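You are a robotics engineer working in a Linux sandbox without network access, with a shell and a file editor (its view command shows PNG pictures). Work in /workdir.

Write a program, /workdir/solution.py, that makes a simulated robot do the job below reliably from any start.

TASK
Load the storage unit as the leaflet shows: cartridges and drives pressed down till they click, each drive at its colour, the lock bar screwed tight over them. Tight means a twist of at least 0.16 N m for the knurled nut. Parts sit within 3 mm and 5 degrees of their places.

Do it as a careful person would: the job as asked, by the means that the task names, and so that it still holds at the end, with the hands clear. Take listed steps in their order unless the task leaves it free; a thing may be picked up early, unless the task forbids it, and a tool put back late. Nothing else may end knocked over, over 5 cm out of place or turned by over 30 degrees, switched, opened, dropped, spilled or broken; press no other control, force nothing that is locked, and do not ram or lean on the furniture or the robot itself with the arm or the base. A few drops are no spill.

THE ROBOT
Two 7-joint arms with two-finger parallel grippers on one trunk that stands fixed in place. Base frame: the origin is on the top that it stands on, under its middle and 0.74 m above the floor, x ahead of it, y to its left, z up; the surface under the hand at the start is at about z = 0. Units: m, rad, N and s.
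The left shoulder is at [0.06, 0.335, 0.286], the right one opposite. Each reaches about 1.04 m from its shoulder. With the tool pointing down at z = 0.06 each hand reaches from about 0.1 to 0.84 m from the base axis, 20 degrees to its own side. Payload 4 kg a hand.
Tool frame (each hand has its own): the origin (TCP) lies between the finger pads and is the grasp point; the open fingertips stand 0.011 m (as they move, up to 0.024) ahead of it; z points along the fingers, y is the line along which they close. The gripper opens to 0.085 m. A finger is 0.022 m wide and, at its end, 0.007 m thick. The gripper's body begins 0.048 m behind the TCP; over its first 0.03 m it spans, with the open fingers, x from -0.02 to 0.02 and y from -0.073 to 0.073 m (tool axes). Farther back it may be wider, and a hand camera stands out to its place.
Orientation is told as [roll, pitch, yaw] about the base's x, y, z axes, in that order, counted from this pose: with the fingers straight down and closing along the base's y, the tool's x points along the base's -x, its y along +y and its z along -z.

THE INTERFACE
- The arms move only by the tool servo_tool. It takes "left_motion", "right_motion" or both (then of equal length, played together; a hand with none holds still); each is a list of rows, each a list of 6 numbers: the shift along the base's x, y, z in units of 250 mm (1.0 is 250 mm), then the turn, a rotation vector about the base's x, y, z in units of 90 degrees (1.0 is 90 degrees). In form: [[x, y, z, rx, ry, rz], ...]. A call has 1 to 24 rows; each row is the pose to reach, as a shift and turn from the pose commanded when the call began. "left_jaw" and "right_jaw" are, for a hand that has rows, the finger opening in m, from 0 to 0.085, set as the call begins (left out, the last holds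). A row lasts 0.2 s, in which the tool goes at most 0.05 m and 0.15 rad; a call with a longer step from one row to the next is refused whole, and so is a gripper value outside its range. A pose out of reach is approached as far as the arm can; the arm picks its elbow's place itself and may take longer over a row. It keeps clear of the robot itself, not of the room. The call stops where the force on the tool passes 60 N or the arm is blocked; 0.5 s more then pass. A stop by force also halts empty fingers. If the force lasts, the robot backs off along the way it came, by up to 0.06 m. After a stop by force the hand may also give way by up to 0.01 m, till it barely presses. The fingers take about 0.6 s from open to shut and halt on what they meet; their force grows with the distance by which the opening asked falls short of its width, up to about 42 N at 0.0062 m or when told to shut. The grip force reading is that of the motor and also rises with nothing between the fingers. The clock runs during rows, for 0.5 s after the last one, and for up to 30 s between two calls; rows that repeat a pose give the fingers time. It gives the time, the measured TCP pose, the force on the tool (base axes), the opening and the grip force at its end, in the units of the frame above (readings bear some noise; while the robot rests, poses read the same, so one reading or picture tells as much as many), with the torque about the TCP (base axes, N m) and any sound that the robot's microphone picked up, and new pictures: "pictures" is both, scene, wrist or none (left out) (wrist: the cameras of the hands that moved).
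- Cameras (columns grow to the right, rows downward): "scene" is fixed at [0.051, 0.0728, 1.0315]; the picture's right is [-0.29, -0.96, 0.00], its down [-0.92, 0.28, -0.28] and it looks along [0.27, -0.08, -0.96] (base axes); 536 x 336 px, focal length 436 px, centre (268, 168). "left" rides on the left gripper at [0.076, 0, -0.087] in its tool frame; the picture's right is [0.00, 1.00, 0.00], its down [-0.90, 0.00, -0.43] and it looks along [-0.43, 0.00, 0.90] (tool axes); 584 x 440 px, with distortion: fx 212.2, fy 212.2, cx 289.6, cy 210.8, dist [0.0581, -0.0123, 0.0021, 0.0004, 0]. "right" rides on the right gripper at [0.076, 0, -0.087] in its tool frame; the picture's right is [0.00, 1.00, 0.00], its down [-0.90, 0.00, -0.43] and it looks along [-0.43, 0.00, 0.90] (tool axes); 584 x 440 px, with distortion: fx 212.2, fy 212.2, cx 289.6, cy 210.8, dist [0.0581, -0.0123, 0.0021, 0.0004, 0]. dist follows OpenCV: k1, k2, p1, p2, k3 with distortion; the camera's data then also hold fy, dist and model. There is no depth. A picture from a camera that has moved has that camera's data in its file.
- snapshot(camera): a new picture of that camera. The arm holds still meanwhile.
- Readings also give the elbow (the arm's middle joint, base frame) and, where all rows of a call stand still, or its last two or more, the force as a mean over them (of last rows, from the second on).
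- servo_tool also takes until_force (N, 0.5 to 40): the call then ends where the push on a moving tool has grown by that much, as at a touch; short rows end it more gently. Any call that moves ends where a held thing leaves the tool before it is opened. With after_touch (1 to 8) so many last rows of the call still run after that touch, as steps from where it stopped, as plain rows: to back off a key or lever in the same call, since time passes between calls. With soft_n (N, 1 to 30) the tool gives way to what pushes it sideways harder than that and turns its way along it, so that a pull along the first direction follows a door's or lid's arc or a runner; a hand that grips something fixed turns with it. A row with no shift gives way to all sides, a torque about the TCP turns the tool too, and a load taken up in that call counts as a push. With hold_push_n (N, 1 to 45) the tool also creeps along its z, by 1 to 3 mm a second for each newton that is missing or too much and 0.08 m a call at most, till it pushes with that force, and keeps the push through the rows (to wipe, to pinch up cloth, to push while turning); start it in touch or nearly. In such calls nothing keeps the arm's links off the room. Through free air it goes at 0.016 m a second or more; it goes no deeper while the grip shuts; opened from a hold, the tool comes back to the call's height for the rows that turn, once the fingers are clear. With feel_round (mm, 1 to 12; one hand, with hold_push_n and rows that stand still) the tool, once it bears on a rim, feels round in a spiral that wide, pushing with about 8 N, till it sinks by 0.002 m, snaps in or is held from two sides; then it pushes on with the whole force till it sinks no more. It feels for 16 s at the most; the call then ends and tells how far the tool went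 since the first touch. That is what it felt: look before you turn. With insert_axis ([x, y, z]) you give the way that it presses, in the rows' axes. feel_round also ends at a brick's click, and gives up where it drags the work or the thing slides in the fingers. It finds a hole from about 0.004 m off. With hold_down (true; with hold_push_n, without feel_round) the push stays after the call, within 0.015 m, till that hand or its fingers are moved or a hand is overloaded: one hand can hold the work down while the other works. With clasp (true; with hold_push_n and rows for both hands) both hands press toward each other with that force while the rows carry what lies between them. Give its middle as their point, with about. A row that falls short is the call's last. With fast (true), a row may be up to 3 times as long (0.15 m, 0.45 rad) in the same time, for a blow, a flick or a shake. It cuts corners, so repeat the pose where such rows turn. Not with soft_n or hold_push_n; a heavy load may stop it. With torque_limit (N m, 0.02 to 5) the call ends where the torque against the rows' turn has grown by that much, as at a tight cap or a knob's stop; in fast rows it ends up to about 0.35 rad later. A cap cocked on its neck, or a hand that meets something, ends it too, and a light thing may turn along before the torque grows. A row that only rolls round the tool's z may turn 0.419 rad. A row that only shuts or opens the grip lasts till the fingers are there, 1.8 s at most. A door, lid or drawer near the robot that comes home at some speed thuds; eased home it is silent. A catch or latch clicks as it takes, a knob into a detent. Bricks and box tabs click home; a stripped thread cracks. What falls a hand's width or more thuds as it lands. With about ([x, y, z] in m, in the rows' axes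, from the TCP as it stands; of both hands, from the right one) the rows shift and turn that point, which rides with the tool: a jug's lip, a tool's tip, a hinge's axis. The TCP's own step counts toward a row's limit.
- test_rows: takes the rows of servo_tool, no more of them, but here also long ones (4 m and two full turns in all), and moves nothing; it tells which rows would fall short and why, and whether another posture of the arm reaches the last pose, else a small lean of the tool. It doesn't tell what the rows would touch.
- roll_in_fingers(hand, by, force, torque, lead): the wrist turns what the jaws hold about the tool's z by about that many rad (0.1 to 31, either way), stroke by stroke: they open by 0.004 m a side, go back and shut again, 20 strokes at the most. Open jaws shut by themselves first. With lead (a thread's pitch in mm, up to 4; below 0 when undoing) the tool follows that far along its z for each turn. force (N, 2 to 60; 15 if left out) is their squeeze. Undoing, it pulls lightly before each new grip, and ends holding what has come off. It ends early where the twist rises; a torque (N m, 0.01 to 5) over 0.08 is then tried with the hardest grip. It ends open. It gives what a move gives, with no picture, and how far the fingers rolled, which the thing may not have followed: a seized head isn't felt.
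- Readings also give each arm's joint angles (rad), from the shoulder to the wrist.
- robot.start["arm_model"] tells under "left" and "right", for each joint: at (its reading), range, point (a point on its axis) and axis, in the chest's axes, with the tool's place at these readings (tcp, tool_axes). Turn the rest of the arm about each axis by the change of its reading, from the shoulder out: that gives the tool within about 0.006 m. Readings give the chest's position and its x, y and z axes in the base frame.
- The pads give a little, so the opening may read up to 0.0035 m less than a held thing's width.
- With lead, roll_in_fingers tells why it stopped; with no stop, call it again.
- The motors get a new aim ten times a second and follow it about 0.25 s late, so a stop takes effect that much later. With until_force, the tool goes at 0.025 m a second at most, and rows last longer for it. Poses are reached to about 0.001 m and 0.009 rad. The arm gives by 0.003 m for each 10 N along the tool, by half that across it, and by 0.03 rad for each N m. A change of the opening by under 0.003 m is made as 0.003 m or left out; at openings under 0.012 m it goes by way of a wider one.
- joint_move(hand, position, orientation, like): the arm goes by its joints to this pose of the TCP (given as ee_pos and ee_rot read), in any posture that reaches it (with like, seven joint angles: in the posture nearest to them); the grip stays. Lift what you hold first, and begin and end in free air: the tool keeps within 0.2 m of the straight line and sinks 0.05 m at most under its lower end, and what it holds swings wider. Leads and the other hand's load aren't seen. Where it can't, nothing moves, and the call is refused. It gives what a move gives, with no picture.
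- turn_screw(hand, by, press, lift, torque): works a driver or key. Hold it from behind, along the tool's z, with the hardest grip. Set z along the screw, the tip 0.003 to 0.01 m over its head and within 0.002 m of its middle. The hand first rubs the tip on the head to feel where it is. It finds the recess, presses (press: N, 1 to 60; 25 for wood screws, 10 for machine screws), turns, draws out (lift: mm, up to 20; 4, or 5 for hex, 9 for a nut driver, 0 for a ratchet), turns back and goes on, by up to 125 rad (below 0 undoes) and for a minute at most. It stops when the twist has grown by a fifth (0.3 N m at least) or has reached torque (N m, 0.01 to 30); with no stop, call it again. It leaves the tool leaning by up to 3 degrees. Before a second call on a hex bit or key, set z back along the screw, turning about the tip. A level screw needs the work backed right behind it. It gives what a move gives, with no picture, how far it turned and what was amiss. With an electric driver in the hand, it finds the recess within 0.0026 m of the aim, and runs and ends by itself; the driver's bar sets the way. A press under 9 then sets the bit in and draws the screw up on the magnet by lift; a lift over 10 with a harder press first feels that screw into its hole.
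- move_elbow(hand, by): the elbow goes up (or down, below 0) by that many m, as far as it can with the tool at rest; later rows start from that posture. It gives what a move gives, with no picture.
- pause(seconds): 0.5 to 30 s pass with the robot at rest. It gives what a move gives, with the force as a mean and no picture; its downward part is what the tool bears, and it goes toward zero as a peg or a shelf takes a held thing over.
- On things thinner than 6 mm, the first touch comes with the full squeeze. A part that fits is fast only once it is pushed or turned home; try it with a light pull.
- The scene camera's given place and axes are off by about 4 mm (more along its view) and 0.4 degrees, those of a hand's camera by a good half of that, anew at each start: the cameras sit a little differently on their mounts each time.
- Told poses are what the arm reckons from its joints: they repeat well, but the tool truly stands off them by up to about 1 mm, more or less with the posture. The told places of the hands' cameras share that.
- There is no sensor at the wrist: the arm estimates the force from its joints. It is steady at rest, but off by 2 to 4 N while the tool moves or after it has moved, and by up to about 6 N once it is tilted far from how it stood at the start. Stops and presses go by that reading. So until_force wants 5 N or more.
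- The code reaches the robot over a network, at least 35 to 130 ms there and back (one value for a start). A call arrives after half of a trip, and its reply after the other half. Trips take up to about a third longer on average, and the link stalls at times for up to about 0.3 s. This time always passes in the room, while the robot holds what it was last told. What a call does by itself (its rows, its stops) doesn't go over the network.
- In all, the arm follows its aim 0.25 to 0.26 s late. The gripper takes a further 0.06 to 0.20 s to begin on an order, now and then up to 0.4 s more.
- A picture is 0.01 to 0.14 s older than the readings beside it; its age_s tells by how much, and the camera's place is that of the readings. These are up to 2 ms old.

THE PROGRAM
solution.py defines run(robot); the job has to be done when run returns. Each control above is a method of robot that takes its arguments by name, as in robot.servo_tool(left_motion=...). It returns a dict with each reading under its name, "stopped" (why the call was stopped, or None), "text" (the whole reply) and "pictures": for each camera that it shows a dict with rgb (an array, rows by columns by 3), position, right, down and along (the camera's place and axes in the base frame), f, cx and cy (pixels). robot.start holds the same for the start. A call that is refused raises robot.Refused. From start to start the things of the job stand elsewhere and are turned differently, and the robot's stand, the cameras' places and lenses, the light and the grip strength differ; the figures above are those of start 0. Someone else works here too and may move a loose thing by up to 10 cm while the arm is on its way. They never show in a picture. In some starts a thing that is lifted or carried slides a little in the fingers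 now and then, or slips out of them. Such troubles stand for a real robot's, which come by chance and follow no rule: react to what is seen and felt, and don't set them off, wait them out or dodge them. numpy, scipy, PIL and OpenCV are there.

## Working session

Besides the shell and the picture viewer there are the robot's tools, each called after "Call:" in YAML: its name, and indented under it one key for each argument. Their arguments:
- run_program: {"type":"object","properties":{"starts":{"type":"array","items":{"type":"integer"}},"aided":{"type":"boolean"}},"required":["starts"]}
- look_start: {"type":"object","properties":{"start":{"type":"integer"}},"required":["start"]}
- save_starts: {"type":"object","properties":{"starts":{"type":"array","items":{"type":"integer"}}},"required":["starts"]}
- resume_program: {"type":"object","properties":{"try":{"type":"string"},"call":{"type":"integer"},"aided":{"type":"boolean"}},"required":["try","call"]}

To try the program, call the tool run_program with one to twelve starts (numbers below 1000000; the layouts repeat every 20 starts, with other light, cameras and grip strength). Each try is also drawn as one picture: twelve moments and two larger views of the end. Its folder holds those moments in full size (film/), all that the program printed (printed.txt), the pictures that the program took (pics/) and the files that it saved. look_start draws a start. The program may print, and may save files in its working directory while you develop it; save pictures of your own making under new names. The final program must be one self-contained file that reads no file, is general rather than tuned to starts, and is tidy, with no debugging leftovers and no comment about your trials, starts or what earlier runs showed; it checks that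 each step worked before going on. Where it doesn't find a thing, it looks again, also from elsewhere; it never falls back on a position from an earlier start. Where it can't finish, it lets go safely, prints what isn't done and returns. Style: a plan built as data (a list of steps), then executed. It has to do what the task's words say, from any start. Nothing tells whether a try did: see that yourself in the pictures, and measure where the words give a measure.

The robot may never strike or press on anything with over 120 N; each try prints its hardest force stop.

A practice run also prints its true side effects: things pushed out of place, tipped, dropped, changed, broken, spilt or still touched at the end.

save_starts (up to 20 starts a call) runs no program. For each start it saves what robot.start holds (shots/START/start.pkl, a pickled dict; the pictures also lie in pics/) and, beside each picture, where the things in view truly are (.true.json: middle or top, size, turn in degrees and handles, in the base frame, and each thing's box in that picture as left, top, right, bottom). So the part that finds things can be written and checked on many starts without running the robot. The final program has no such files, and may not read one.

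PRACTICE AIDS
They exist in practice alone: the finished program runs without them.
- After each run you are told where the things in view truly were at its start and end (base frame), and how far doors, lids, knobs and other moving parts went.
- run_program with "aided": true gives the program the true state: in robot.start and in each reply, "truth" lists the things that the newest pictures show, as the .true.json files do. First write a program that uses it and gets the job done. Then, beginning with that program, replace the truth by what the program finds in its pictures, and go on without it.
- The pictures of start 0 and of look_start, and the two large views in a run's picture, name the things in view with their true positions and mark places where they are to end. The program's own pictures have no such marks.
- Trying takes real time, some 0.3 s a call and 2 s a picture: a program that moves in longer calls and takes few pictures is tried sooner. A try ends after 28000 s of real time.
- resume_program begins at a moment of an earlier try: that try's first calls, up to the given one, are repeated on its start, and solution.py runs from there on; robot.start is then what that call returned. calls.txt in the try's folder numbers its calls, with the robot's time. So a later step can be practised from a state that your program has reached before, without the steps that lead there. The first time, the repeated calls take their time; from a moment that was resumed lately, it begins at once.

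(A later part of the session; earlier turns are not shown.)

```bash
cd /workdir && cat src/d_arm.py src/e_grips.py src/f_bench.py
```

```text
# ---------------------------------------------------------------- arms

TRAVEL = 0.30               # a height at which an empty hand is clear of everything on the table
JOINT_MARGINS = np.array([0.5, 0.2, 0.5, 0.04, 0.4, 0.08, 0.2])
LINK_RADIUS = 0.06


def raised(T, height=TRAVEL):
    return shifted(T, max(0, height - T[2, 3]) * EZ)


class Joints:
    """An arm's kinematics, to tell beforehand from which posture it can follow a path."""

    def __init__(self, start, side):
        model = start["arm_model"][side]
        self.chest = pose(start["chest position"], np.transpose(start["chest axes"]))
        self.at, self.points, self.axes = (np.array(model[key]) for key in ("at", "point", "axis"))
        self.low, self.high = np.transpose(model["range"])
        self.home = pose(model["tcp"], Rotation.from_matrix(np.transpose(model["tool_axes"])).as_matrix())
        self.shoulder = apply(self.chest, self.points[1])
        self.wrist = apply(inverse(self.home), self.points[5])
        bends = (self.high[3] - JOINT_MARGINS[3], self.low[3] + 0.3)
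        self.span = [np.linalg.norm(self.forward(np.eye(7)[3] * bend)[2][5] - self.shoulder) for bend in bends]

    def spans(self, tool):
        """Tells whether the wrist is neither too near to the shoulder nor too far from it."""
        return self.span[0] < np.linalg.norm(apply(tool, self.wrist) - self.shoulder) < self.span[1]

    def forward(self, q):
        """The tool's pose, its Jacobian and the joints' places."""
        R, p = self.chest[:3, :3], self.chest[:3, 3]
        points, axes = np.zeros((2, 7, 3))
        for i in range(7):
            points[i], axes[i] = R @ self.points[i] + p, R @ self.axes[i]
            R = R @ rotation(self.axes[i] * (q[i] - self.at[i]))
            p = points[i] - R @ self.points[i]
        tool = pose(p, R) @ self.home
        return tool, np.hstack([np.cross(axes, tool[:3, 3] - points), axes]).T, points

    def solve(self, target, q, rounds):
        """Joint angles near q that reach a pose, and the joints' places; None if there are none."""
        for _ in range(rounds):
            tool, J, points = self.forward(q)
            error = np.r_[target[:3, 3] - tool[:3, 3], rotation_between(tool, target)]
            if np.abs(error).max() < 0.004:
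                return q, points
            step = J.T @ np.linalg.solve(J @ J.T + 1e-4 * np.eye(6), error)
            q = q + step / max(1, np.abs(step).max() / 0.4)
        return None, None

    def spare(self, path, q, room):
        """How far the joints stay from their limits along a path; below 0 if the arm can't follow it."""
        least, links = 0.3, []
        for T in path:
            q, points = self.solve(T, q, 6)
            least = -1 if q is None else min(least, (np.minimum(q - self.low, self.high - q) - JOINT_MARGINS).min())
            if least < 0:
                return least
            links.append(points[3:])
        return least if clearance(np.vstack(links), np.eye(4), room, 0.1)[0] > LINK_RADIUS else -1

    def posture(self, poses, room):
        """The joint angles for the first pose from which the others are reached best, or None."""
        path, inward = poses[:1] + path_through(poses, 0.05, 0.2), self.axes[0, 2]
        x, y, _ = poses[0][:3, 3] - self.shoulder
        bearing, yaw = inward * np.arctan2(y, x), inward * np.radians(heading(poses[0] @ pose(axes=DOWN)))
        best, most = None, 0
        for swivel in (0, 0.6, -0.6, 1.2, -1.2):
            seed = np.array([bearing + 0.6 * swivel, 0.4, 0.8 * swivel, 1.7, 0, 1.1, np.pi - bearing + yaw])
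            q, _ = self.solve(poses[0], seed, 40)
            if q is not None:
                q = (q + np.pi) % (2 * np.pi) - np.pi
                spare = self.spare(path, q, room)
                if spare > most:
                    best, most = q, spare
                if most > 0.15:
                    break
        return best


class Arm:
    """One arm with its gripper and camera."""

    def __init__(self, robot, side):
        self.robot, self.side, self.sign = robot, side, 1 if side == "left" else -1
        self.joints = Joints(robot.start, side)
        self.rest = tool_down((0.38, self.sign * 0.40, 0.36), self.sign * 60)
        self.sounds = ""
        self.note(robot.start)
        self.camera = Camera(robot.start["pictures"][side], self.tool)

    def note(self, reply):
        axes = Rotation.from_euler("xyz", reply[self.side + "_ee_rot"]).as_matrix()
        self.tool = pose(reply[self.side + "_ee_pos"], axes @ DOWN)
        self.angles = np.array(reply[self.side + "_joint angles"])
        self.gap = min(reply[self.side + "_finger_gap"], FULL_OPENING)
        self.sounds += str(reply.get("heard", ""))
        return reply

    def call(self, control, **arguments):
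        try:
            return self.note(control(**arguments))
        except self.robot.Refused as refusal:
            raise Trouble(f"the robot refused: {refusal}") from refusal

    def rows(self, poses):
        steps = [np.r_[(T[:3, 3] - self.tool[:3, 3]) / 0.25, rotation_between(self.tool, T) / (np.pi / 2)] for T in poses]
        return {self.side + "_motion": np.array(steps).tolist()}

    def servo(self, poses, jaw=None, **options):
        if jaw is not None:
            options[self.side + "_jaw"] = float(np.clip(jaw, 0, FULL_OPENING))
        return self.call(self.robot.servo_tool, **self.rows(poses), **options)

    def move(self, target, step, **options):
        """Goes straight to a pose. Tells whether something stopped the hand on the way."""
        path = path_through([self.tool, target], step, 3.2 * step)
        return any(self.servo(path[i:i + 20], **options)["stopped"] for i in range(0, len(path), 20))

    def go(self, target, step=0.04, jaw=None):
        for _ in range(2):
            if self.move(target, step, jaw=jaw):
                break
            distance, degrees = apart(self.tool, target)
            if distance < 5 * MM and degrees < 4:
                return
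        raise Trouble(f"the {self.side} hand was stopped on its way")

    def settle(self, target, jaw=None):
        """Goes to a nearby pose as exactly as the arm can."""
        for _ in range(3):
            self.go(target, 0.02, jaw)
            distance, degrees = apart(self.tool, target)
            if distance < 0.4 * MM and degrees < 0.3:
                return

    def touch(self, target, force):
        """Goes slowly till the push has grown by `force`. Tells whether it has."""
        return self.move(target, 5 * MM, until_force=force)

    def jaw(self, opening):
        self.servo([self.tool], opening)

    def look(self, jaw=None):
        reply = self.servo([self.tool], jaw, pictures="wrist")
        return View(self.camera, reply["pictures"][self.side]["rgb"], self.tool, self.gap)

    def rise(self):
        """Lifts the hand to the travel height. If it sticks, the wrist's joints are turned off their ends."""
        for margin in (0, 0, 0.5, 0.9):
            if self.tool[2, 3] > TRAVEL - 5 * MM:
                return
            eased = np.r_[self.angles[:4], np.clip(self.angles, self.joints.low + margin, self.joints.high - margin)[4:]]
            change = rotation_between(self.joints.forward(self.angles)[0], self.joints.forward(eased)[0])
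            self.move(raised(twisted(self.tool, np.r_[0, 0, 0, change], self.tool[:3, 3])), 0.04)
        if self.tool[2, 3] < TRAVEL - 0.04:
            raise Trouble(f"the {self.side} hand can't rise")

    def can_follow(self, poses):
        return self.side + " hand would fall short" not in self.robot.test_rows(**self.rows(poses))

    def swing_to(self, poses, posture):
        """Goes by the joints to the first pose. Tells whether the robot agrees that it can follow the others."""
        self.rise()
        orientation = Rotation.from_matrix(poses[0][:3, :3] @ DOWN).as_euler("xyz")
        try:
            reply = self.note(self.robot.joint_move(hand=self.side, position=poses[0][:3, 3].tolist(),
                                                    orientation=orientation.tolist(), like=posture.tolist()))
            return not reply["stopped"] and self.can_follow(poses)
        except self.robot.Refused as refusal:
            log('refused', refusal)
            return False

    def park(self, room):
        if apart(self.tool, self.rest)[0] > 0.02 and not self.swing_to([self.rest], self.joints.posture([self.rest], room)):
            self.go(self.rest)
# ---------------------------------------------------------------- grips

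Grip = namedtuple("Grip", "tool width opening merit kind")    # the tool's pose is in the part's frame
PAD = np.array([(x, 0, -z) for x in range(-10, 11, 2) for z in range(1, 38, 2)]) * MM
FIRM_AREA = 400 * MM * MM
LEAST_ROOM = 1.5 * MM
MOST_LEAN = 62              # of the tool, degrees


def with_room(grips, T, things):
    """The grips that fit between the things when their part is at T; more room adds to their merit."""
    fitting = []
    for (opening, width), group in itertools.groupby(sorted(grips, key=lambda g: (g.opening, g.width)),
                                                     key=lambda g: (g.opening, g.width)):
        group = list(group)
        rooms = clearance(gripper_points(opening, width), T @ np.array([g.tool for g in group]), things, 6 * MM)
        fitting += [g._replace(merit=g.merit + 0.3 * min(room / (3 * MM), 1) + 0.1 * room / (6 * MM))
                    for g, room in zip(group, rooms) if room > LEAST_ROOM]
    return sorted(fitting, key=lambda g: -g.merit)


def grips_on(shape, T, straight):
    """Grips from above on a part at T. Straight ones lie along the part's own middle line."""
    grips = []
    for index, (frame, size, bonus) in enumerate(shape.pinches):
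        width, (half_side, _, half_height) = size[1], size / 2
        if abs((T @ frame)[2, 1]) > 0.6 or (straight and frame[2, 2] < 0.9):
            continue
        for pitch in [0] if straight else range(-165, 181, 15):
            axes = turn(EY, pitch) @ DOWN
            tilt = 180 - lean(T @ frame @ pose(axes=axes))
            if tilt > MOST_LEAN or (T @ frame)[2, :3] @ axes[:, 0] < -0.3 and not straight:
                continue
            sides = [0] if straight else np.linspace(-half_side, half_side, 5 + 2 * int(half_side / (12 * MM)))
            heights = np.arange(-half_height - 2 * MM, half_height, 1 * MM if straight else min(4 * MM, half_height / 3))
            for side, height in itertools.product(sides, heights):
                pad = apply(pose((side, 0, height), axes), PAD)
                touching = pad[(np.abs(pad) <= size / 2).all(1)]
                area = len(touching) * 4 * MM * MM
                if area < 0.3 * min(FIRM_AREA, size[0] * size[2]):
                    continue
                lever = T[:3, :3] @ (apply(frame, touching.mean(0)) - shape.middle)
                merit = bonus + np.sqrt(min(area / FIRM_AREA, 1)) - np.linalg.norm(lever * (6, 6, 2)) - tilt / 400
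                tool = frame @ pose((side, 0, height), axes) @ pose(-fingertip(width) * EZ)
                for spare in (14 * MM, 8 * MM):
                    grips.append(Grip(tool, width, min(width + spare, FULL_OPENING), merit, (index, pitch)))
    return with_room(grips, np.eye(4), [(shape, np.eye(4))])
# ---------------------------------------------------------------- the bench

LOOK_HEIGHT = 0.22
CASE_SLACK = np.array([8 * MM, 8 * MM, 0.3 * MM, 1e-5, 1e-5, 0.15])
ALONG_Z = np.array([0.3 * MM, 0.3 * MM, 8 * MM, 0.005, 0.005, 0.002])
ZONES = [(0, -0.25), (0, 0.25), (-0.14, 0), (0.1, 0), (0, -0.5), (0, 0.48), (-0.16, -0.22), (-0.16, 0.22)]


def facing(point, yaw, height=LOOK_HEIGHT):
    """The pose, fingers down, from which the hand's camera has a point in the middle of its picture."""
    ahead = 0.475 * (height + 0.087 - point[2]) - 0.076
    return tool_down(np.r_[point[:2], height] - turn(EZ, yaw) @ (ahead, 0, 0), yaw)


class Bench:
    """What is known to stand where, and the looking that keeps that knowledge true."""

    def __init__(self, robot):
        self.arms = [Arm(robot, "right"), Arm(robot, "left")]
        self.fixed = {"table": np.eye(4), "trunk": np.eye(4)}
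        self.case = None
        self.loose = {}     # poses in the base frame
        self.fitted = {}    # poses in the case's frame
        self.lost = {}      # where a part that has gone missing was last

    def things(self, *but):
        poses = {**self.fixed, "case": self.case, **self.loose, **{n: self.case @ T for n, T in self.fitted.items()}}
        return [(SHAPES[name], T) for name, T in poses.items() if name not in but and T is not None]

    def room(self):
        return [(SHAPES[name], T) for name, T in self.fixed.items() if name in ("walls", "leaflet", "table")]

    def middle(self, name):
        return apply(self.loose[name], SHAPES[name].middle)

    def nearest_arms(self, point):
        return sorted(self.arms, key=lambda arm: np.linalg.norm(arm.joints.shoulder - point))

    def enter(self, arm, poses):
        """Brings a hand to the first of some poses so that it can follow the others. Tells whether it could."""
        posture = arm.joints.posture(poses, self.room())
        if posture is None:
            return False
        for other in self.arms:
            if other is not arm:
                other.park(self.room())
        return arm.swing_to(poses, posture)

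    def look_from(self, arm, poses):
        """Pictures from those of the poses that are free and in reach."""
        views = []
        for T in poses:
            free = clearance(gripper_points(FULL_OPENING, 0), T, self.things())[0] >= 0.01
            if free and self.enter(arm, [raised(T), T]):
                arm.go(T, jaw=FULL_OPENING)
                views.append(arm.look())
        return views

    def look_around(self, point, arms=None):
        """Pictures of a place from three sides."""
        for arm in arms or self.nearest_arms(point):
            views = self.look_from(arm, [facing(point, arm.sign * yaw) for yaw in (0, 90, 175)])
            if len(views) > 1:
                return views
        return []

    # the case

    def find_case(self, arm):
        """Looks for the case from high up. Gives the picture that shows it."""
        for y in (-0.05, -0.2, 0.1):
            for view in self.look_from(arm, [facing(np.array([0.45, y, 0]), 0, 0.31)]):
                case, support = find_case([view])
                log('find_case', case[:3, 3], heading(case), support)
                if support > LEAST_SUPPORT:
                    self.case = pose(case[:3, 3] * (1, 1, 0), case[:3, :3])
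                    return view
        raise Trouble("the case can't be found")

    def look_at_case(self, arms=None):
        return self.look_around(apply(self.case, CASE_TOP * EZ), arms)

    def survey_case(self):
        """Finds the case and the board, and measures each hand's camera on the case. Gives the pictures."""
        seen = []
        for arm in self.arms:
            first = self.find_case(arm)
            self.place_board(seen + [first])
            views = self.look_at_case([arm])
            self.case, support = calibrate(views + [first], self.case, [])
            log('calibrated', arm.side, self.case[:3, 3], heading(self.case), support, len(views), arm.camera.mount[:3, 3])
            if support < 0.7 or not views:
                raise Trouble(f"the {arm.side} hand's pictures of the case don't agree")
            seen += views
        self.place_board(seen)
        return seen

    def place_board(self, views):
        starts = [pose(self.case[:3, 3] * (1, 1, 0) + x * EX) for x in np.arange(-0.1, 0.101, 0.02)]
        board, support = max((fit(views, SHAPES["board"], T, [(SHAPES["case"], self.case)], RESTING, reaches=(8, 5, 3, 2))
                              for T in starts), key=lambda f: f[1])
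        log('board', board[:3, 3], heading(board), support)
        self.fixed.update(board=board, nests=board, walls=board, leaflet=board @ LEAFLET_ON_BOARD)

    def bay_colours(self):
        """Reads the labels on the case's front."""
        for arm, ahead in itertools.product(self.arms, (-0.04, -0.06)):
            for view in self.look_from(arm, [self.case @ tool_down((ahead, 0, 0.2), 0)]):
                self.track_case([view])
                order = read_labels(view, self.case, self.things())
                if order:
                    return order
        raise Trouble("the colours of the bays can't be read")

    def track_case(self, views):
        """Fits the case anew, together with the parts in it, since it stands loose on the board."""
        whole = SHAPES["case"].joined([(SHAPES[name], T[:3, 3]) for name, T in self.fitted.items()])
        things = self.things("case", *self.fitted)
        case, support = fit(views, whole, self.case, things, CASE_SLACK)
        if support < 0.68:
            case, support = fit_case(views, whole, self.case, things, CASE_SLACK)
        log('case', (case[:3, 3] - self.case[:3, 3]) * 1e3, case[2, 3] * 1e3, heading(case), support)
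        if support < LEAST_SUPPORT:
            raise Trouble("the case isn't where it was")
        self.case = case

    def regain_case(self):
        """Fresh pictures of the case, which is searched for if it has been moved."""
        try:
            views = self.look_at_case()
            self.track_case(views)
        except Trouble:
            self.find_case(self.arms[0])
            views = self.look_at_case()
            self.track_case(views)
        return views

    def height_in_place(self, name, place, views):
        """How far above its place in the case a part stands; None if it isn't there."""
        shape, things, goal = SHAPES[name], self.things(name), self.case @ place
        T, support = max((fit(views, shape, shifted(goal, lift * MM * EZ), things, ALONG_Z, reaches=(3, 2, 1.5, 1.5))
                          for lift in (0, 5, 10, 15)), key=lambda f: f[1])
        log('in place', name, (T[:3, 3] - goal[:3, 3]) * 1e3, apart(T, goal)[1], support)
        there = support > LEAST_SUPPORT and np.linalg.norm((T - goal)[:2, 3]) < 3 * MM and apart(T, goal)[1] < 8
        return T[2, 3] - goal[2, 3] if there else None

    # the loose parts

    def zones(self):
        return [apply(self.fixed["board"], (x, y, 0)) for x, y in ZONES]

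    def search(self, name, views, point, radius):
        """Searches some pictures for a part around a place. Tells whether it was found."""
        self.loose.pop(name, None)
        self.lost[name] = point
        grid = np.arange(-radius, radius, 7 * MM) + CHANCE.uniform(0, 7 * MM)
        spots = np.stack(np.meshgrid(point[0] + grid, point[1] + grid, [0.0]), -1).reshape(-1, 3)
        spots[:, 2] = floor_under(spots, self.things())
        spots = spots[(spots[:, 2] < 0.16) & (spots[:, 0] > 0)]
        T = search(views, SHAPES[name], self.things(), spots) if views else None
        if T is not None:
            self.loose[name] = T
        log('search', name, None if T is None else (self.middle(name), lean(T)))
        return T is not None

    def survey_parts(self, case_views):
        """Looks for every part where parts of its kind are laid out."""
        right, left, front = self.zones()[:3]
        for point, names in ((right, ("power", "fan", "bar")), (left, DRIVES), (front, ("nut 1", "nut 2"))):
            views = case_views if point is front else self.look_around(point)
            for name in names:
                self.search(name, views, point, 0.4)
            self.refresh(views, names)

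    def look_for(self, name):
        """Looks for a missing part where it was last, and then everywhere else."""
        last = self.lost[name] * (1, 1, 0)
        for point in [last] + sorted(self.zones(), key=lambda zone: np.linalg.norm(zone - last)):
            views = self.look_around(point)
            if self.search(name, views, point, 0.3):
                return self.refresh(views, self.near(point))
        self.lost[name] = last
        raise Trouble(f"the {name} can't be found")

    def near(self, point):
        return [name for name in self.loose if np.linalg.norm((self.middle(name) - point)[:2]) < 0.17]

    def refresh(self, views, names):
        """Fits loose parts anew; one that the last picture of it doesn't bear out is searched for."""
        for name in filter(self.loose.__contains__, names):
            shape, T, things = SHAPES[name], self.loose[name], self.things(name)
            shown = [view for view in views if len(view.edge_points(shape, T, things)[0]) > 0.15 * len(shape.edges)]
            if shown:
                sighting = refine(shown, shape, T, things)
                latest = fit(shown[-1:], shape, sighting.pose, things, FREE / 20, reaches=(2, 1.5))[1]
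                log('refresh', name, len(shown), (apply(sighting.pose, shape.middle) - self.middle(name)) * 1e3, lean(sighting.pose), sighting.support, latest, sighting.flat)
                if min(sighting.support, latest) > LEAST_SUPPORT:
                    self.loose[name] = shape.like(sighting.pose, T)
                else:
                    self.search(name, shown[-1:], self.middle(name), 0.15)

    def free_spots(self, name, point):
        """A few places on the board with much room around them, nearer ones first."""
        grid = np.array(list(itertools.product(np.arange(-0.12, 0.121, 0.02), np.arange(-0.38, 0.381, 0.02), [BOARD_TOP])))
        spots = [pose(spot) for spot in apply(self.fixed["board"], grid)
                 if spot[0] > 0.2 and all(np.linalg.norm((spot - arm.joints.shoulder)[:2]) > 0.29 for arm in self.arms)]
        room = clearance(8 * MM * EZ[None], spots, self.things(name, "table", "board"), 0.085)
        spots, chosen = np.array(spots)[:, :3, 3], []
        for spot in spots[np.argsort(0.08 * np.linalg.norm(spots - point, axis=1) - room)]:
            if len(chosen) < 4 and all(np.linalg.norm(spot - other) > 0.07 for other in chosen):
                chosen.append(spot)
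        return chosen
```

```bash
cd /workdir && cat src/g_moves.py src/h_work.py
```

```text
# ---------------------------------------------------------------- choosing a move

Move = namedtuple("Move", "arm grip goal poses direct")
CARRY_ROOM = 12 * MM
SAG = 15 * MM               # how far a part may slide down in the fingers and still clear everything
UPRIGHT_MERIT = 0.45
CROSSING = 0.22             # how far a hand may go over to the other side
MOST_TURN = 160             # degrees; nearer to a half turn it is unsure which way round the hand would go


def strain(arm, tool):
    """A rough cost of a pose for an arm: 0 in front of its shoulder with the camera toward the other arm."""
    if arm.sign * tool[1, 3] < -CROSSING or not (arm.joints.spans(tool) and arm.joints.spans(raised(tool))):
        return np.inf
    easy = tool_down(arm.joints.shoulder + 0.3 * EX, arm.sign * 90)
    return 0.5 * np.linalg.norm((tool - easy)[:2, 3]) + apart(tool, easy)[1] / 1000


def best_of_each_kind(grips):
    return list({grip.kind: grip for grip in reversed(grips)}.values())


def route(shape, grip, start, end, things):
    """Tool poses that lift a part, carry it as low as is clear and lower it; None if the way is barred."""
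    hand = gripper_points(grip.opening, grip.width)
    upward = (clearance(hand, path_through([raised(T), T], 0.015, 1)[:-1], things).min(initial=0) for T in (start, end))
    if apart(start, end)[1] > MOST_TURN or min(upward) < 0:
        return None
    load = np.vstack([hand, apply(inverse(grip.tool), shape.hull())])
    for height in np.arange(max(start[2, 3], end[2, 3]) + 0.02, 0.42, 0.015):
        lifted, over = raised(start, height), raised(end, height)
        if clearance(load, [lifted] + path_through([lifted, over], 0.012, 0.1), things, 2 * CARRY_ROOM).min() > CARRY_ROOM:
            return [start, shifted(lifted, SAG * EZ), shifted(over, SAG * EZ), end]
    return None


def restings(shape, grips):
    """The ways to put a part down with these grips: merit, grip and pose, but for its yaw. A nut rights itself."""
    for index, group in itertools.groupby(sorted(grips, key=lambda g: g.kind), key=lambda g: g.kind[0]):
        group = list(group)
        for quarter, askew in itertools.product(range(4), (0, 25, -25) if shape.round else (0,)):
            level = turn(EY, 90 * quarter) @ shape.pinches[index][0][:3, :3].T
            T = pose(axes=turn(EY, askew) @ level)
            T = shifted(T, -lowest(shape, T) * EZ)
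            if level[2, 2] > 0.9 or not askew and any(abs(level[2] @ rest[2]) > 0.9 or shape.round for rest in shape.rests):
                steep = [grip for grip in group if 180 - lean(T @ grip.tool) <= MOST_LEAN]
                for grip in best_of_each_kind(with_room(steep, T, [(SHAPES["table"], np.eye(4))])):
                    yield grip.merit + UPRIGHT_MERIT * T[2, 2] - abs(askew) / 250, grip, T


def set_downs(bench, arm, name, grip, resting, spots):
    """Poses in which a part so held can be put on the spots."""
    shape, things = SHAPES[name], bench.things(name)
    for spot in spots:
        goals = [pose(axes=turn(EZ, yaw)) @ resting for yaw in range(0, 360, 30)]
        goals = [shifted(T, spot - apply(T, shape.middle) * (1, 1, 0)) for T in goals]
        strains = np.array([strain(arm, T @ grip.tool) for T in goals])
        goals = np.array(goals)[np.argsort(strains)[:min(7, np.isfinite(strains).sum())]]
        hand_room = clearance(gripper_points(grip.opening, grip.width), goals @ grip.tool, things)
        part_room = clearance(shape.hull(), goals, bench.things(name, "board", "table"))
        yield from goals[(hand_room > LEAST_ROOM) & (part_room > 8 * MM)][:3]


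def direct_ways(bench, name, place, straight):
    """Arm, grip and goal for taking a part to its place in one go, best first."""
    shape, T, things, goal = SHAPES[name], bench.loose[name], bench.things(name), bench.case @ place
    grips = [grip for grip in grips_on(shape, T, straight) if -0.01 < grip.tool[2, 0] < 0.75 and grip.tool[2, 2] < 0]
    grips = best_of_each_kind(with_room(with_room(grips, T, things), goal, things))
    ways = [(strain(arm, T @ grip.tool) + 2 * strain(arm, goal @ flip @ grip.tool) - grip.merit, arm, grip, goal @ flip)
            for arm in bench.arms for grip in grips for flip in shape.flips if flip[2, 2] > 0]
    return [way[1:] for way in sorted(ways, key=lambda w: w[0])[:40] if way[0] < np.inf]


def roundabout_ways(bench, name):
    """Arm, grip and goal for standing a part up, or for bringing it to where it can be taken better."""
    shape, T = SHAPES[name], bench.loose[name]
    spots = bench.free_spots(name, bench.middle(name))
    grips = with_room(grips_on(shape, T, False), T, bench.things(name))
    ways = [(strain(arm, T @ grip.tool) - merit, arm, grip, resting)
            for merit, grip, resting in restings(shape, grips) for arm in bench.arms]
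    for cost, arm, grip, resting in sorted(ways, key=lambda w: w[0])[:80]:
        if cost < np.inf and arm.joints.posture([raised(T @ grip.tool), T @ grip.tool], bench.room()) is not None:
            for goal in set_downs(bench, arm, name, grip, resting, spots):
                yield arm, grip, goal


def moves(bench, name, place):
    """The moves that bring a loose part on, best first."""
    shape = SHAPES[name]
    T = bench.loose[name] = max((bench.loose[name] @ flip for flip in shape.flips), key=lambda F: round(F[2, 2], 3))
    for manner in ("straight", "aslant", "roundabout"):
        direct = manner != "roundabout"
        for arm, grip, goal in direct_ways(bench, name, place, manner == "straight") if direct else roundabout_ways(bench, name):
            poses = route(shape, grip, T @ grip.tool, goal @ grip.tool, bench.things(name))
            if poses:
                yield Move(arm, grip, goal, [raised(poses[1]), *poses, raised(poses[-1])], direct)
# ---------------------------------------------------------------- the work

Step = namedtuple("Step", "part place joint")
Joint = namedtuple("Joint", "entry inside fasten")      # heights of the part's foot where it meets the case, and once it is in
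TOUCH, ENTER, PRESSES = 8, 13, (30, 40)     # N
TWIST = 0.3                                 # N m
IN_HAND = np.array([6 * MM, 0.1 * MM, 6 * MM, 0.002, 0.15, 0.002])
ATTEMPTS = 6


class Hands:
    """Takes, carries, fits and fastens the parts."""

    def __init__(self, bench):
        self.bench = bench
        self.arm = None     # the arm at work
        self.part = None    # what it holds
        self.grip = None

    @property
    def held(self):
        return self.arm.tool @ inverse(self.grip.tool)

    def holding(self):
        """Tells whether the fingers still hold their part; if not, it is noted as missing."""
        if self.part and self.arm.gap < self.grip.width - 6 * MM:
            self.bench.lost[self.part] = self.arm.tool[:3, 3]
            self.part = None
        return self.part is not None

    def check_hold(self):
        if not self.holding():
            raise Trouble("it slipped out of the fingers")

    def carry(self, tool, step=0.03):
        try:
            self.arm.go(tool, step)
        finally:
            self.check_hold()

    def approach(self, step):
        """Chooses a move and brings the hand over the part, till fresh pictures bear the move out."""
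        bench, name, shape = self.bench, step.part, SHAPES[step.part]
        for _ in range(4):
            if name not in bench.loose:
                bench.look_for(name)
            move = next((m for m in moves(bench, name, step.place) if bench.enter(m.arm, m.poses)), None)
            if move is None:
                bench.lost[name] = bench.middle(name)
                del bench.loose[name]
                raise Trouble("there is no way to take it as it lies")
            arm, grip, planned = move.arm, move.grip, bench.loose[name]
            log('move', name, arm.side, 'direct' if move.direct else ('via', move.goal[:3, 3], lean(move.goal)), grip.kind, grip.merit, grip.opening, grip.tool[:3, 3] * 1e3, 'lift', move.poses[2][2, 3])
            views = [arm.look(jaw=FULL_OPENING)]
            arm.go(self.hover(name, grip))
            views.append(arm.look())
            bench.refresh(views, bench.near(bench.middle(name)))
            if name in bench.loose and not differ(shape, bench.loose[name], planned, 8 * MM, 10):
                bench.loose[name] = shape.like(bench.loose[name], planned)
                hand = gripper_points(grip.opening, grip.width)
                if clearance(hand, bench.loose[name] @ grip.tool, bench.things(name))[0] > LEAST_ROOM / 2:
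                    return move
        raise Trouble("the pictures of it don't agree")

    def hover(self, name, grip):
        """The pose over a grip in which the open hand is well above the part and its neighbours."""
        tool = self.bench.loose[name] @ grip.tool
        poses = [shifted(tool, lift * EZ) for lift in np.arange(0.03, 0.3, 0.01)]
        room = clearance(gripper_points(FULL_OPENING, grip.width), poses, self.bench.things(), 0.015)
        top = apply(self.bench.loose[name], SHAPES[name].corners())[:, 2].max()
        return next((T for T, r in zip(poses, room) if r > 0.012 and T[2, 3] > top + 0.04), poses[-1])

    def take(self, name, arm, grip):
        tool = self.bench.loose[name] @ grip.tool
        arm.settle(raised(tool, arm.tool[2, 3]), jaw=grip.opening)
        met = arm.touch(tool, TOUCH)
        log('reach', met, (arm.tool[:3, 3] - tool[:3, 3]) * 1e3)
        if met and apart(arm.tool, tool)[0] > 2 * MM:
            raise Trouble("the fingers met something")
        arm.jaw(grip.width - 10 * MM)
        log('gap', arm.gap * 1e3, grip.width * 1e3)
        if not -5 * MM < arm.gap - grip.width < 3 * MM:
            arm.jaw(grip.opening)
            raise Trouble("the fingers didn't close on it")
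        self.arm, self.part, self.grip = arm, name, grip
        del self.bench.loose[name]

    def bring_over(self, goal):
        poses = route(SHAPES[self.part], self.grip, self.arm.tool, goal @ self.grip.tool, self.bench.things())
        if poses is None:
            raise Trouble("its way is barred")
        self.carry(shifted(self.arm.tool, 0.02 * EZ), 0.01)
        self.carry(poses[1])
        self.carry(poses[2])

    def slides(self):
        """Poses to which the held part may have slid or turned between the pads."""
        closing = self.arm.tool[:3, 1]
        aside = unit(np.cross(closing, EZ))
        down = np.cross(closing, aside)
        pads = apply(self.arm.tool, PAD + fingertip(self.grip.width) * EZ)
        yield self.held
        for a, b, pitch in itertools.product((-8, 0, 8), range(-7, 43, 7), (-0.4, -0.2, 0, 0.2, 0.4)):
            T = twisted(self.held, np.r_[(a * aside + b * down) * MM, pitch * closing], apply(self.arm.tool, 8 * MM * EZ))
            if clearance(pads, np.eye(4), [(SHAPES[self.part], T)])[0] < 0:
                yield T

    def measure_hold(self, view):
        """Fits the held part to a picture, since it may have turned or slid in the fingers."""
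        shape, things, axes = SHAPES[self.part], self.bench.things(), self.arm.tool[:3, :3]
        best = fit([view], shape, self.held, things, IN_HAND, axes)
        if best[1] < 0.8:
            slid = max((fit([view], shape, T, things, IN_HAND, axes) for T in self.slides()), key=lambda f: f[1])
            best = slid if slid[1] > best[1] + 0.1 else best
        log('hold', self.part, (inverse(self.arm.tool) @ best[0] - inverse(self.grip.tool))[:3, 3] * 1e3, np.degrees(axes.T @ rotation_between(self.held, best[0])), best[1])
        if best[1] > 0.4:
            self.grip = self.grip._replace(tool=inverse(best[0]) @ self.arm.tool)

    def release(self):
        """Opens the fingers and lifts them off the part."""
        self.part = None
        self.arm.jaw(self.grip.opening)
        self.arm.go(shifted(self.arm.tool, 0.03 * EZ), 0.01)

    def set_down(self, goal):
        name = self.part
        self.bring_over(goal)
        self.measure_hold(self.arm.look())
        self.carry(raised(goal @ self.grip.tool, self.arm.tool[2, 3]))
        self.carry(raised(goal @ self.grip.tool, min(self.arm.tool[2, 3], (goal @ self.grip.tool)[2, 3] + 0.04)))
        self.arm.touch(shifted(goal @ self.grip.tool, -0.01 * EZ), TOUCH - 2)
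        self.check_hold()
        log('set down', (self.held[:3, 3] - goal[:3, 3]) * 1e3)
        self.release()
        self.bench.loose[name] = goal

    def aim(self, step, place):
        """Holds the part just over its place, by pictures that show both the part and the case."""
        bench, arm = self.bench, self.arm
        for looks in range(6):
            view = arm.look()
            self.measure_hold(view)
            bench.loose[self.part] = self.held
            try:
                bench.track_case([view])
            finally:
                del bench.loose[self.part]
            target = raised(bench.case @ place, step.joint.entry + 8 * MM) @ self.grip.tool
            inside = raised(bench.case @ place, step.joint.inside) @ self.grip.tool
            if lean(inside) < 180 - MOST_LEAN or clearance(gripper_points(self.grip.opening, self.grip.width), inside, bench.things())[0] < 0:
                raise Trouble("it has turned too far in the fingers")
            distance, degrees = apart(arm.tool, target)
            log('aim', distance * 1e3, degrees)
            if degrees > 5 or np.linalg.norm((arm.tool - target)[:2, 3]) > 5 * MM:
                self.bring_over(bench.case @ place)
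                continue
            self.carry(raised(target, arm.tool[2, 3]))
            arm.settle(target)
            self.check_hold()
            if looks and distance < 1.5 * MM and degrees < 1.5:
                return

    def insert(self, step, goal):
        bench, arm = self.bench, self.arm
        place = inverse(bench.case) @ goal
        self.bring_over(goal)
        for _ in range(3):
            self.aim(step, place)
            over, bottom = arm.tool, shifted(bench.case @ place, -3 * MM * EZ) @ self.grip.tool
            arm.touch(bottom, ENTER)
            log('lowered', (inverse(bench.case) @ self.held)[:3, 3] * 1e3, arm.sounds)
            if self.holding() and (inverse(bench.case) @ self.held)[2, 3] > step.joint.inside:
                arm.servo([arm.tool] * 3, hold_push_n=10, feel_round=3, insert_axis=[0, 0, -1])
                arm.touch(pose(np.r_[arm.tool[:2, 3], bottom[2, 3]], arm.tool[:3, :3]), TOUCH)
                log('felt', (inverse(bench.case) @ self.held)[:3, 3] * 1e3, arm.sounds)
            self.check_hold()
            if (inverse(bench.case) @ self.held)[2, 3] < step.joint.inside:
                bench.fitted[step.part] = pose((*step.place[:2, 3], (inverse(bench.case) @ self.held)[2, 3]))
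                return self.release()
            self.carry(raised(arm.tool, over[2, 3]), 0.01)
        raise Trouble("it doesn't go in")

    def place(self, step):
        """Brings a loose part into its place, by way of a free spot if it can't be taken straight."""
        for _ in range(4):
            move = self.approach(step)
            self.take(step.part, move.arm, move.grip)
            if move.direct:
                return self.insert(step, move.goal)
            self.set_down(move.goal)
        raise Trouble("it doesn't stay upright")

    def stand_over(self, step, arms):
        """Brings the first of the arms that reaches it over a part in the case, and looks at the case from there."""
        bench, top = self.bench, step.place[:3, 3] + SHAPES[step.part].high[2] * EZ
        for arm in arms:
            work = bench.case @ tool_down(top, arm.sign * 90)
            if bench.enter(arm, [raised(work), work]):
                arm.go(shifted(work, 0.06 * EZ), jaw=FULL_OPENING)
                bench.track_case([arm.look()])
                return arm
        raise Trouble("no hand reaches its place")

    def press(self, step, forces=PRESSES):
        """Presses a part down with the shut fingertips, harder if it hasn't clicked, and feels its height."""
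        bench = self.bench
        arm = self.stand_over(step, bench.nearest_arms(apply(bench.case, step.place[:3, 3])))
        above = tool_down((SHAPES[step.part].high[2] + fingertip(0)) * EZ, arm.sign * 90)
        home = bench.case @ step.place @ above
        arm.jaw(0)
        arm.settle(shifted(bench.case @ bench.fitted[step.part] @ above, 8 * MM * EZ))
        for force in forces:
            arm.touch(shifted(home, -0.025 * EZ), force)
            short = arm.tool[2, 3] - home[2, 3]
            log('pressed', force, short * 1e3, [a.sounds for a in bench.arms])
            arm.go(shifted(arm.tool, 0.02 * EZ))
            if short < 3 * MM and any("snap" in each.sounds for each in bench.arms):
                break
        if abs(short) > 3 * MM:
            raise Trouble("it hasn't gone home")

    def seat(self, step):
        """Makes sure that the bar lies on the posts' shoulders."""
        self.press(step, [ENTER])

    def screw(self, step):
        """Rolls a nut down its stud till the twist is reached and a second try doesn't turn it on."""
        bench, width = self.bench, 2 * SHAPES[step.part].high[0]
        arm = self.stand_over(step, bench.arms)
        work = bench.case @ step.place @ tool_down((5 * MM + fingertip(width)) * EZ, arm.sign * 90)
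        arm.settle(shifted(work, 0.02 * EZ), jaw=width + 12 * MM)
        if arm.touch(work, TOUCH):
            raise Trouble("the fingers met something")
        sunk, stops = 0, 0
        while stops < 2 and sunk < STUD_TOP - step.place[2, 3] + 1 * MM:
            arm.settle(raised(arm.tool, work[2, 3]))
            reply = arm.call(arm.robot.roll_in_fingers, hand=arm.side, by=15, torque=TWIST, lead=THREAD_PITCH)
            log('roll', reply.get("fingers rolled"), reply["stopped"], (arm.tool - work)[:3, 3] * 1e3, reply[arm.side + "_joint angles"], reply[arm.side + "_ft_torque"], arm.sounds)
            sunk += max(reply["fingers rolled"], 1) / (2 * np.pi) * THREAD_PITCH * MM
            stops = 0 if "rose to the torque" not in reply["text"] else 1 + stops * (reply["fingers rolled"] < 0.5)
        arm.go(shifted(arm.tool, 0.03 * EZ), 0.01)
        if stops < 2 or sunk < (bench.fitted[step.part] - step.place)[2, 3] - 2.5 * MM:
            raise Trouble("it isn't tight on the bar")

    def let_go(self):
        """Puts down whatever is held, on a free spot if it can, and lifts the hands."""
        bench = self.bench
        if self.holding():
            name, arm, shape = self.part, self.arm, SHAPES[self.part]
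            resting = max(restings(shape, [self.grip]), key=lambda r: r[0], default=(0, 0, np.eye(4)))[2]
            for goal in set_downs(bench, arm, name, self.grip, resting, bench.free_spots(name, arm.tool[:3, 3])):
                poses = route(shape, self.grip, arm.tool, goal @ self.grip.tool, bench.things())
                if poses and arm.can_follow(poses):
                    with contextlib.suppress(Trouble):
                        self.set_down(goal)
                    break
        if self.holding():
            self.arm.touch(shifted(self.arm.tool, -self.arm.tool[2, 3] * EZ), TOUCH)
            bench.lost[self.part] = self.arm.tool[:3, 3]
            self.release()
        for arm in bench.arms:
            arm.rise()

    def take_stock(self, step):
        """Looks whether a part is in its place after all, or no longer."""
        bench, views = self.bench, self.bench.regain_case()
        if step.part not in bench.loose:
            bench.fitted.pop(step.part, None)
            bench.lost.setdefault(step.part, apply(bench.case, step.place[:3, 3]))
            height = bench.height_in_place(step.part, step.place, views)
            if height is not None:
                bench.fitted[step.part] = shifted(step.place, height * EZ)

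    def withdraw(self):
        """Lets go and parks both hands, as far as that can be done."""
        for action in (self.let_go, *(functools.partial(arm.park, self.bench.room()) for arm in self.bench.arms)):
            try:
                action()
            except Trouble as trouble:
                print(f"withdrawing: {trouble}")

    def carry_out(self, step):
        """Does one step, looking again and trying again after each trouble. Tells whether it is done."""
        for arm in self.bench.arms:
            arm.sounds = ""
        for attempt in range(ATTEMPTS):
            try:
                if attempt:
                    self.let_go()
                    self.take_stock(step)
                if step.part not in self.bench.fitted:
                    self.place(step)
                step.joint.fasten(self, step)
                self.bench.fitted[step.part] = step.place
                return True
            except Trouble as trouble:
                print(f"{step.part}: {trouble}")
        return False


PLUGGED = Joint(CASE_TOP, CASE_TOP - 0.04, Hands.press)
LAID = Joint(STUD_TOP, SHOULDER + 4 * MM, Hands.seat)
SCREWED = Joint(STUD_TOP, STUD_TOP - 1 * MM, Hands.screw)


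def make_plan(bay_colours):
    """The leaflet's steps in their order, with each part's place in the case's frame."""
    plugs = [*CARTRIDGE_BAYS.items(), *zip(bay_colours, DRIVE_BAYS)]
    return [*(Step(name, pose((0, y * MM, SEAT)), PLUGGED) for name, y in plugs),
            Step("bar", pose((0, 0, SHOULDER)), LAID),
            *(Step(f"nut {i}", pose((0, y * MM, SHOULDER + BAR_HEIGHT)), SCREWED) for i, y in enumerate(POSTS, 1))]


def survey(bench):
    """Finds everything on the table. Gives the colours of the drive bays."""
    for _ in range(3):
        try:
            views = bench.survey_case()
            colours = bench.bay_colours()
            bench.survey_parts(views)
            return colours
        except Trouble as trouble:
            print(f"survey: {trouble}")
    raise Trouble("the case can't be made out")


def amiss(bench, steps):
    """The parts of these steps that a last look doesn't show in their places."""
    views = bench.regain_case()
    heights = [bench.height_in_place(step.part, step.place, views) for step in steps]
    return [step.part for step, height in zip(steps, heights) if height is None or abs(height) > 3 * MM]


def run(robot):
    warnings.filterwarnings("ignore", "Gimbal lock")
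    hands = Hands(Bench(robot))
    undone = ["the whole job"]
    try:
        plan = make_plan(survey(hands.bench))
        done = list(itertools.takewhile(hands.carry_out, plan))
        undone = [step.part for step in plan[len(done):]]
        hands.let_go()
        undone = amiss(hands.bench, plan[:len(done)]) + undone
    except Trouble as trouble:
        print(f"stopped: {trouble}")
    hands.withdraw()
    print("Not done: " + ", ".join(undone) if undone else "Done: every part is in its place, latched and screwed tight.")
```

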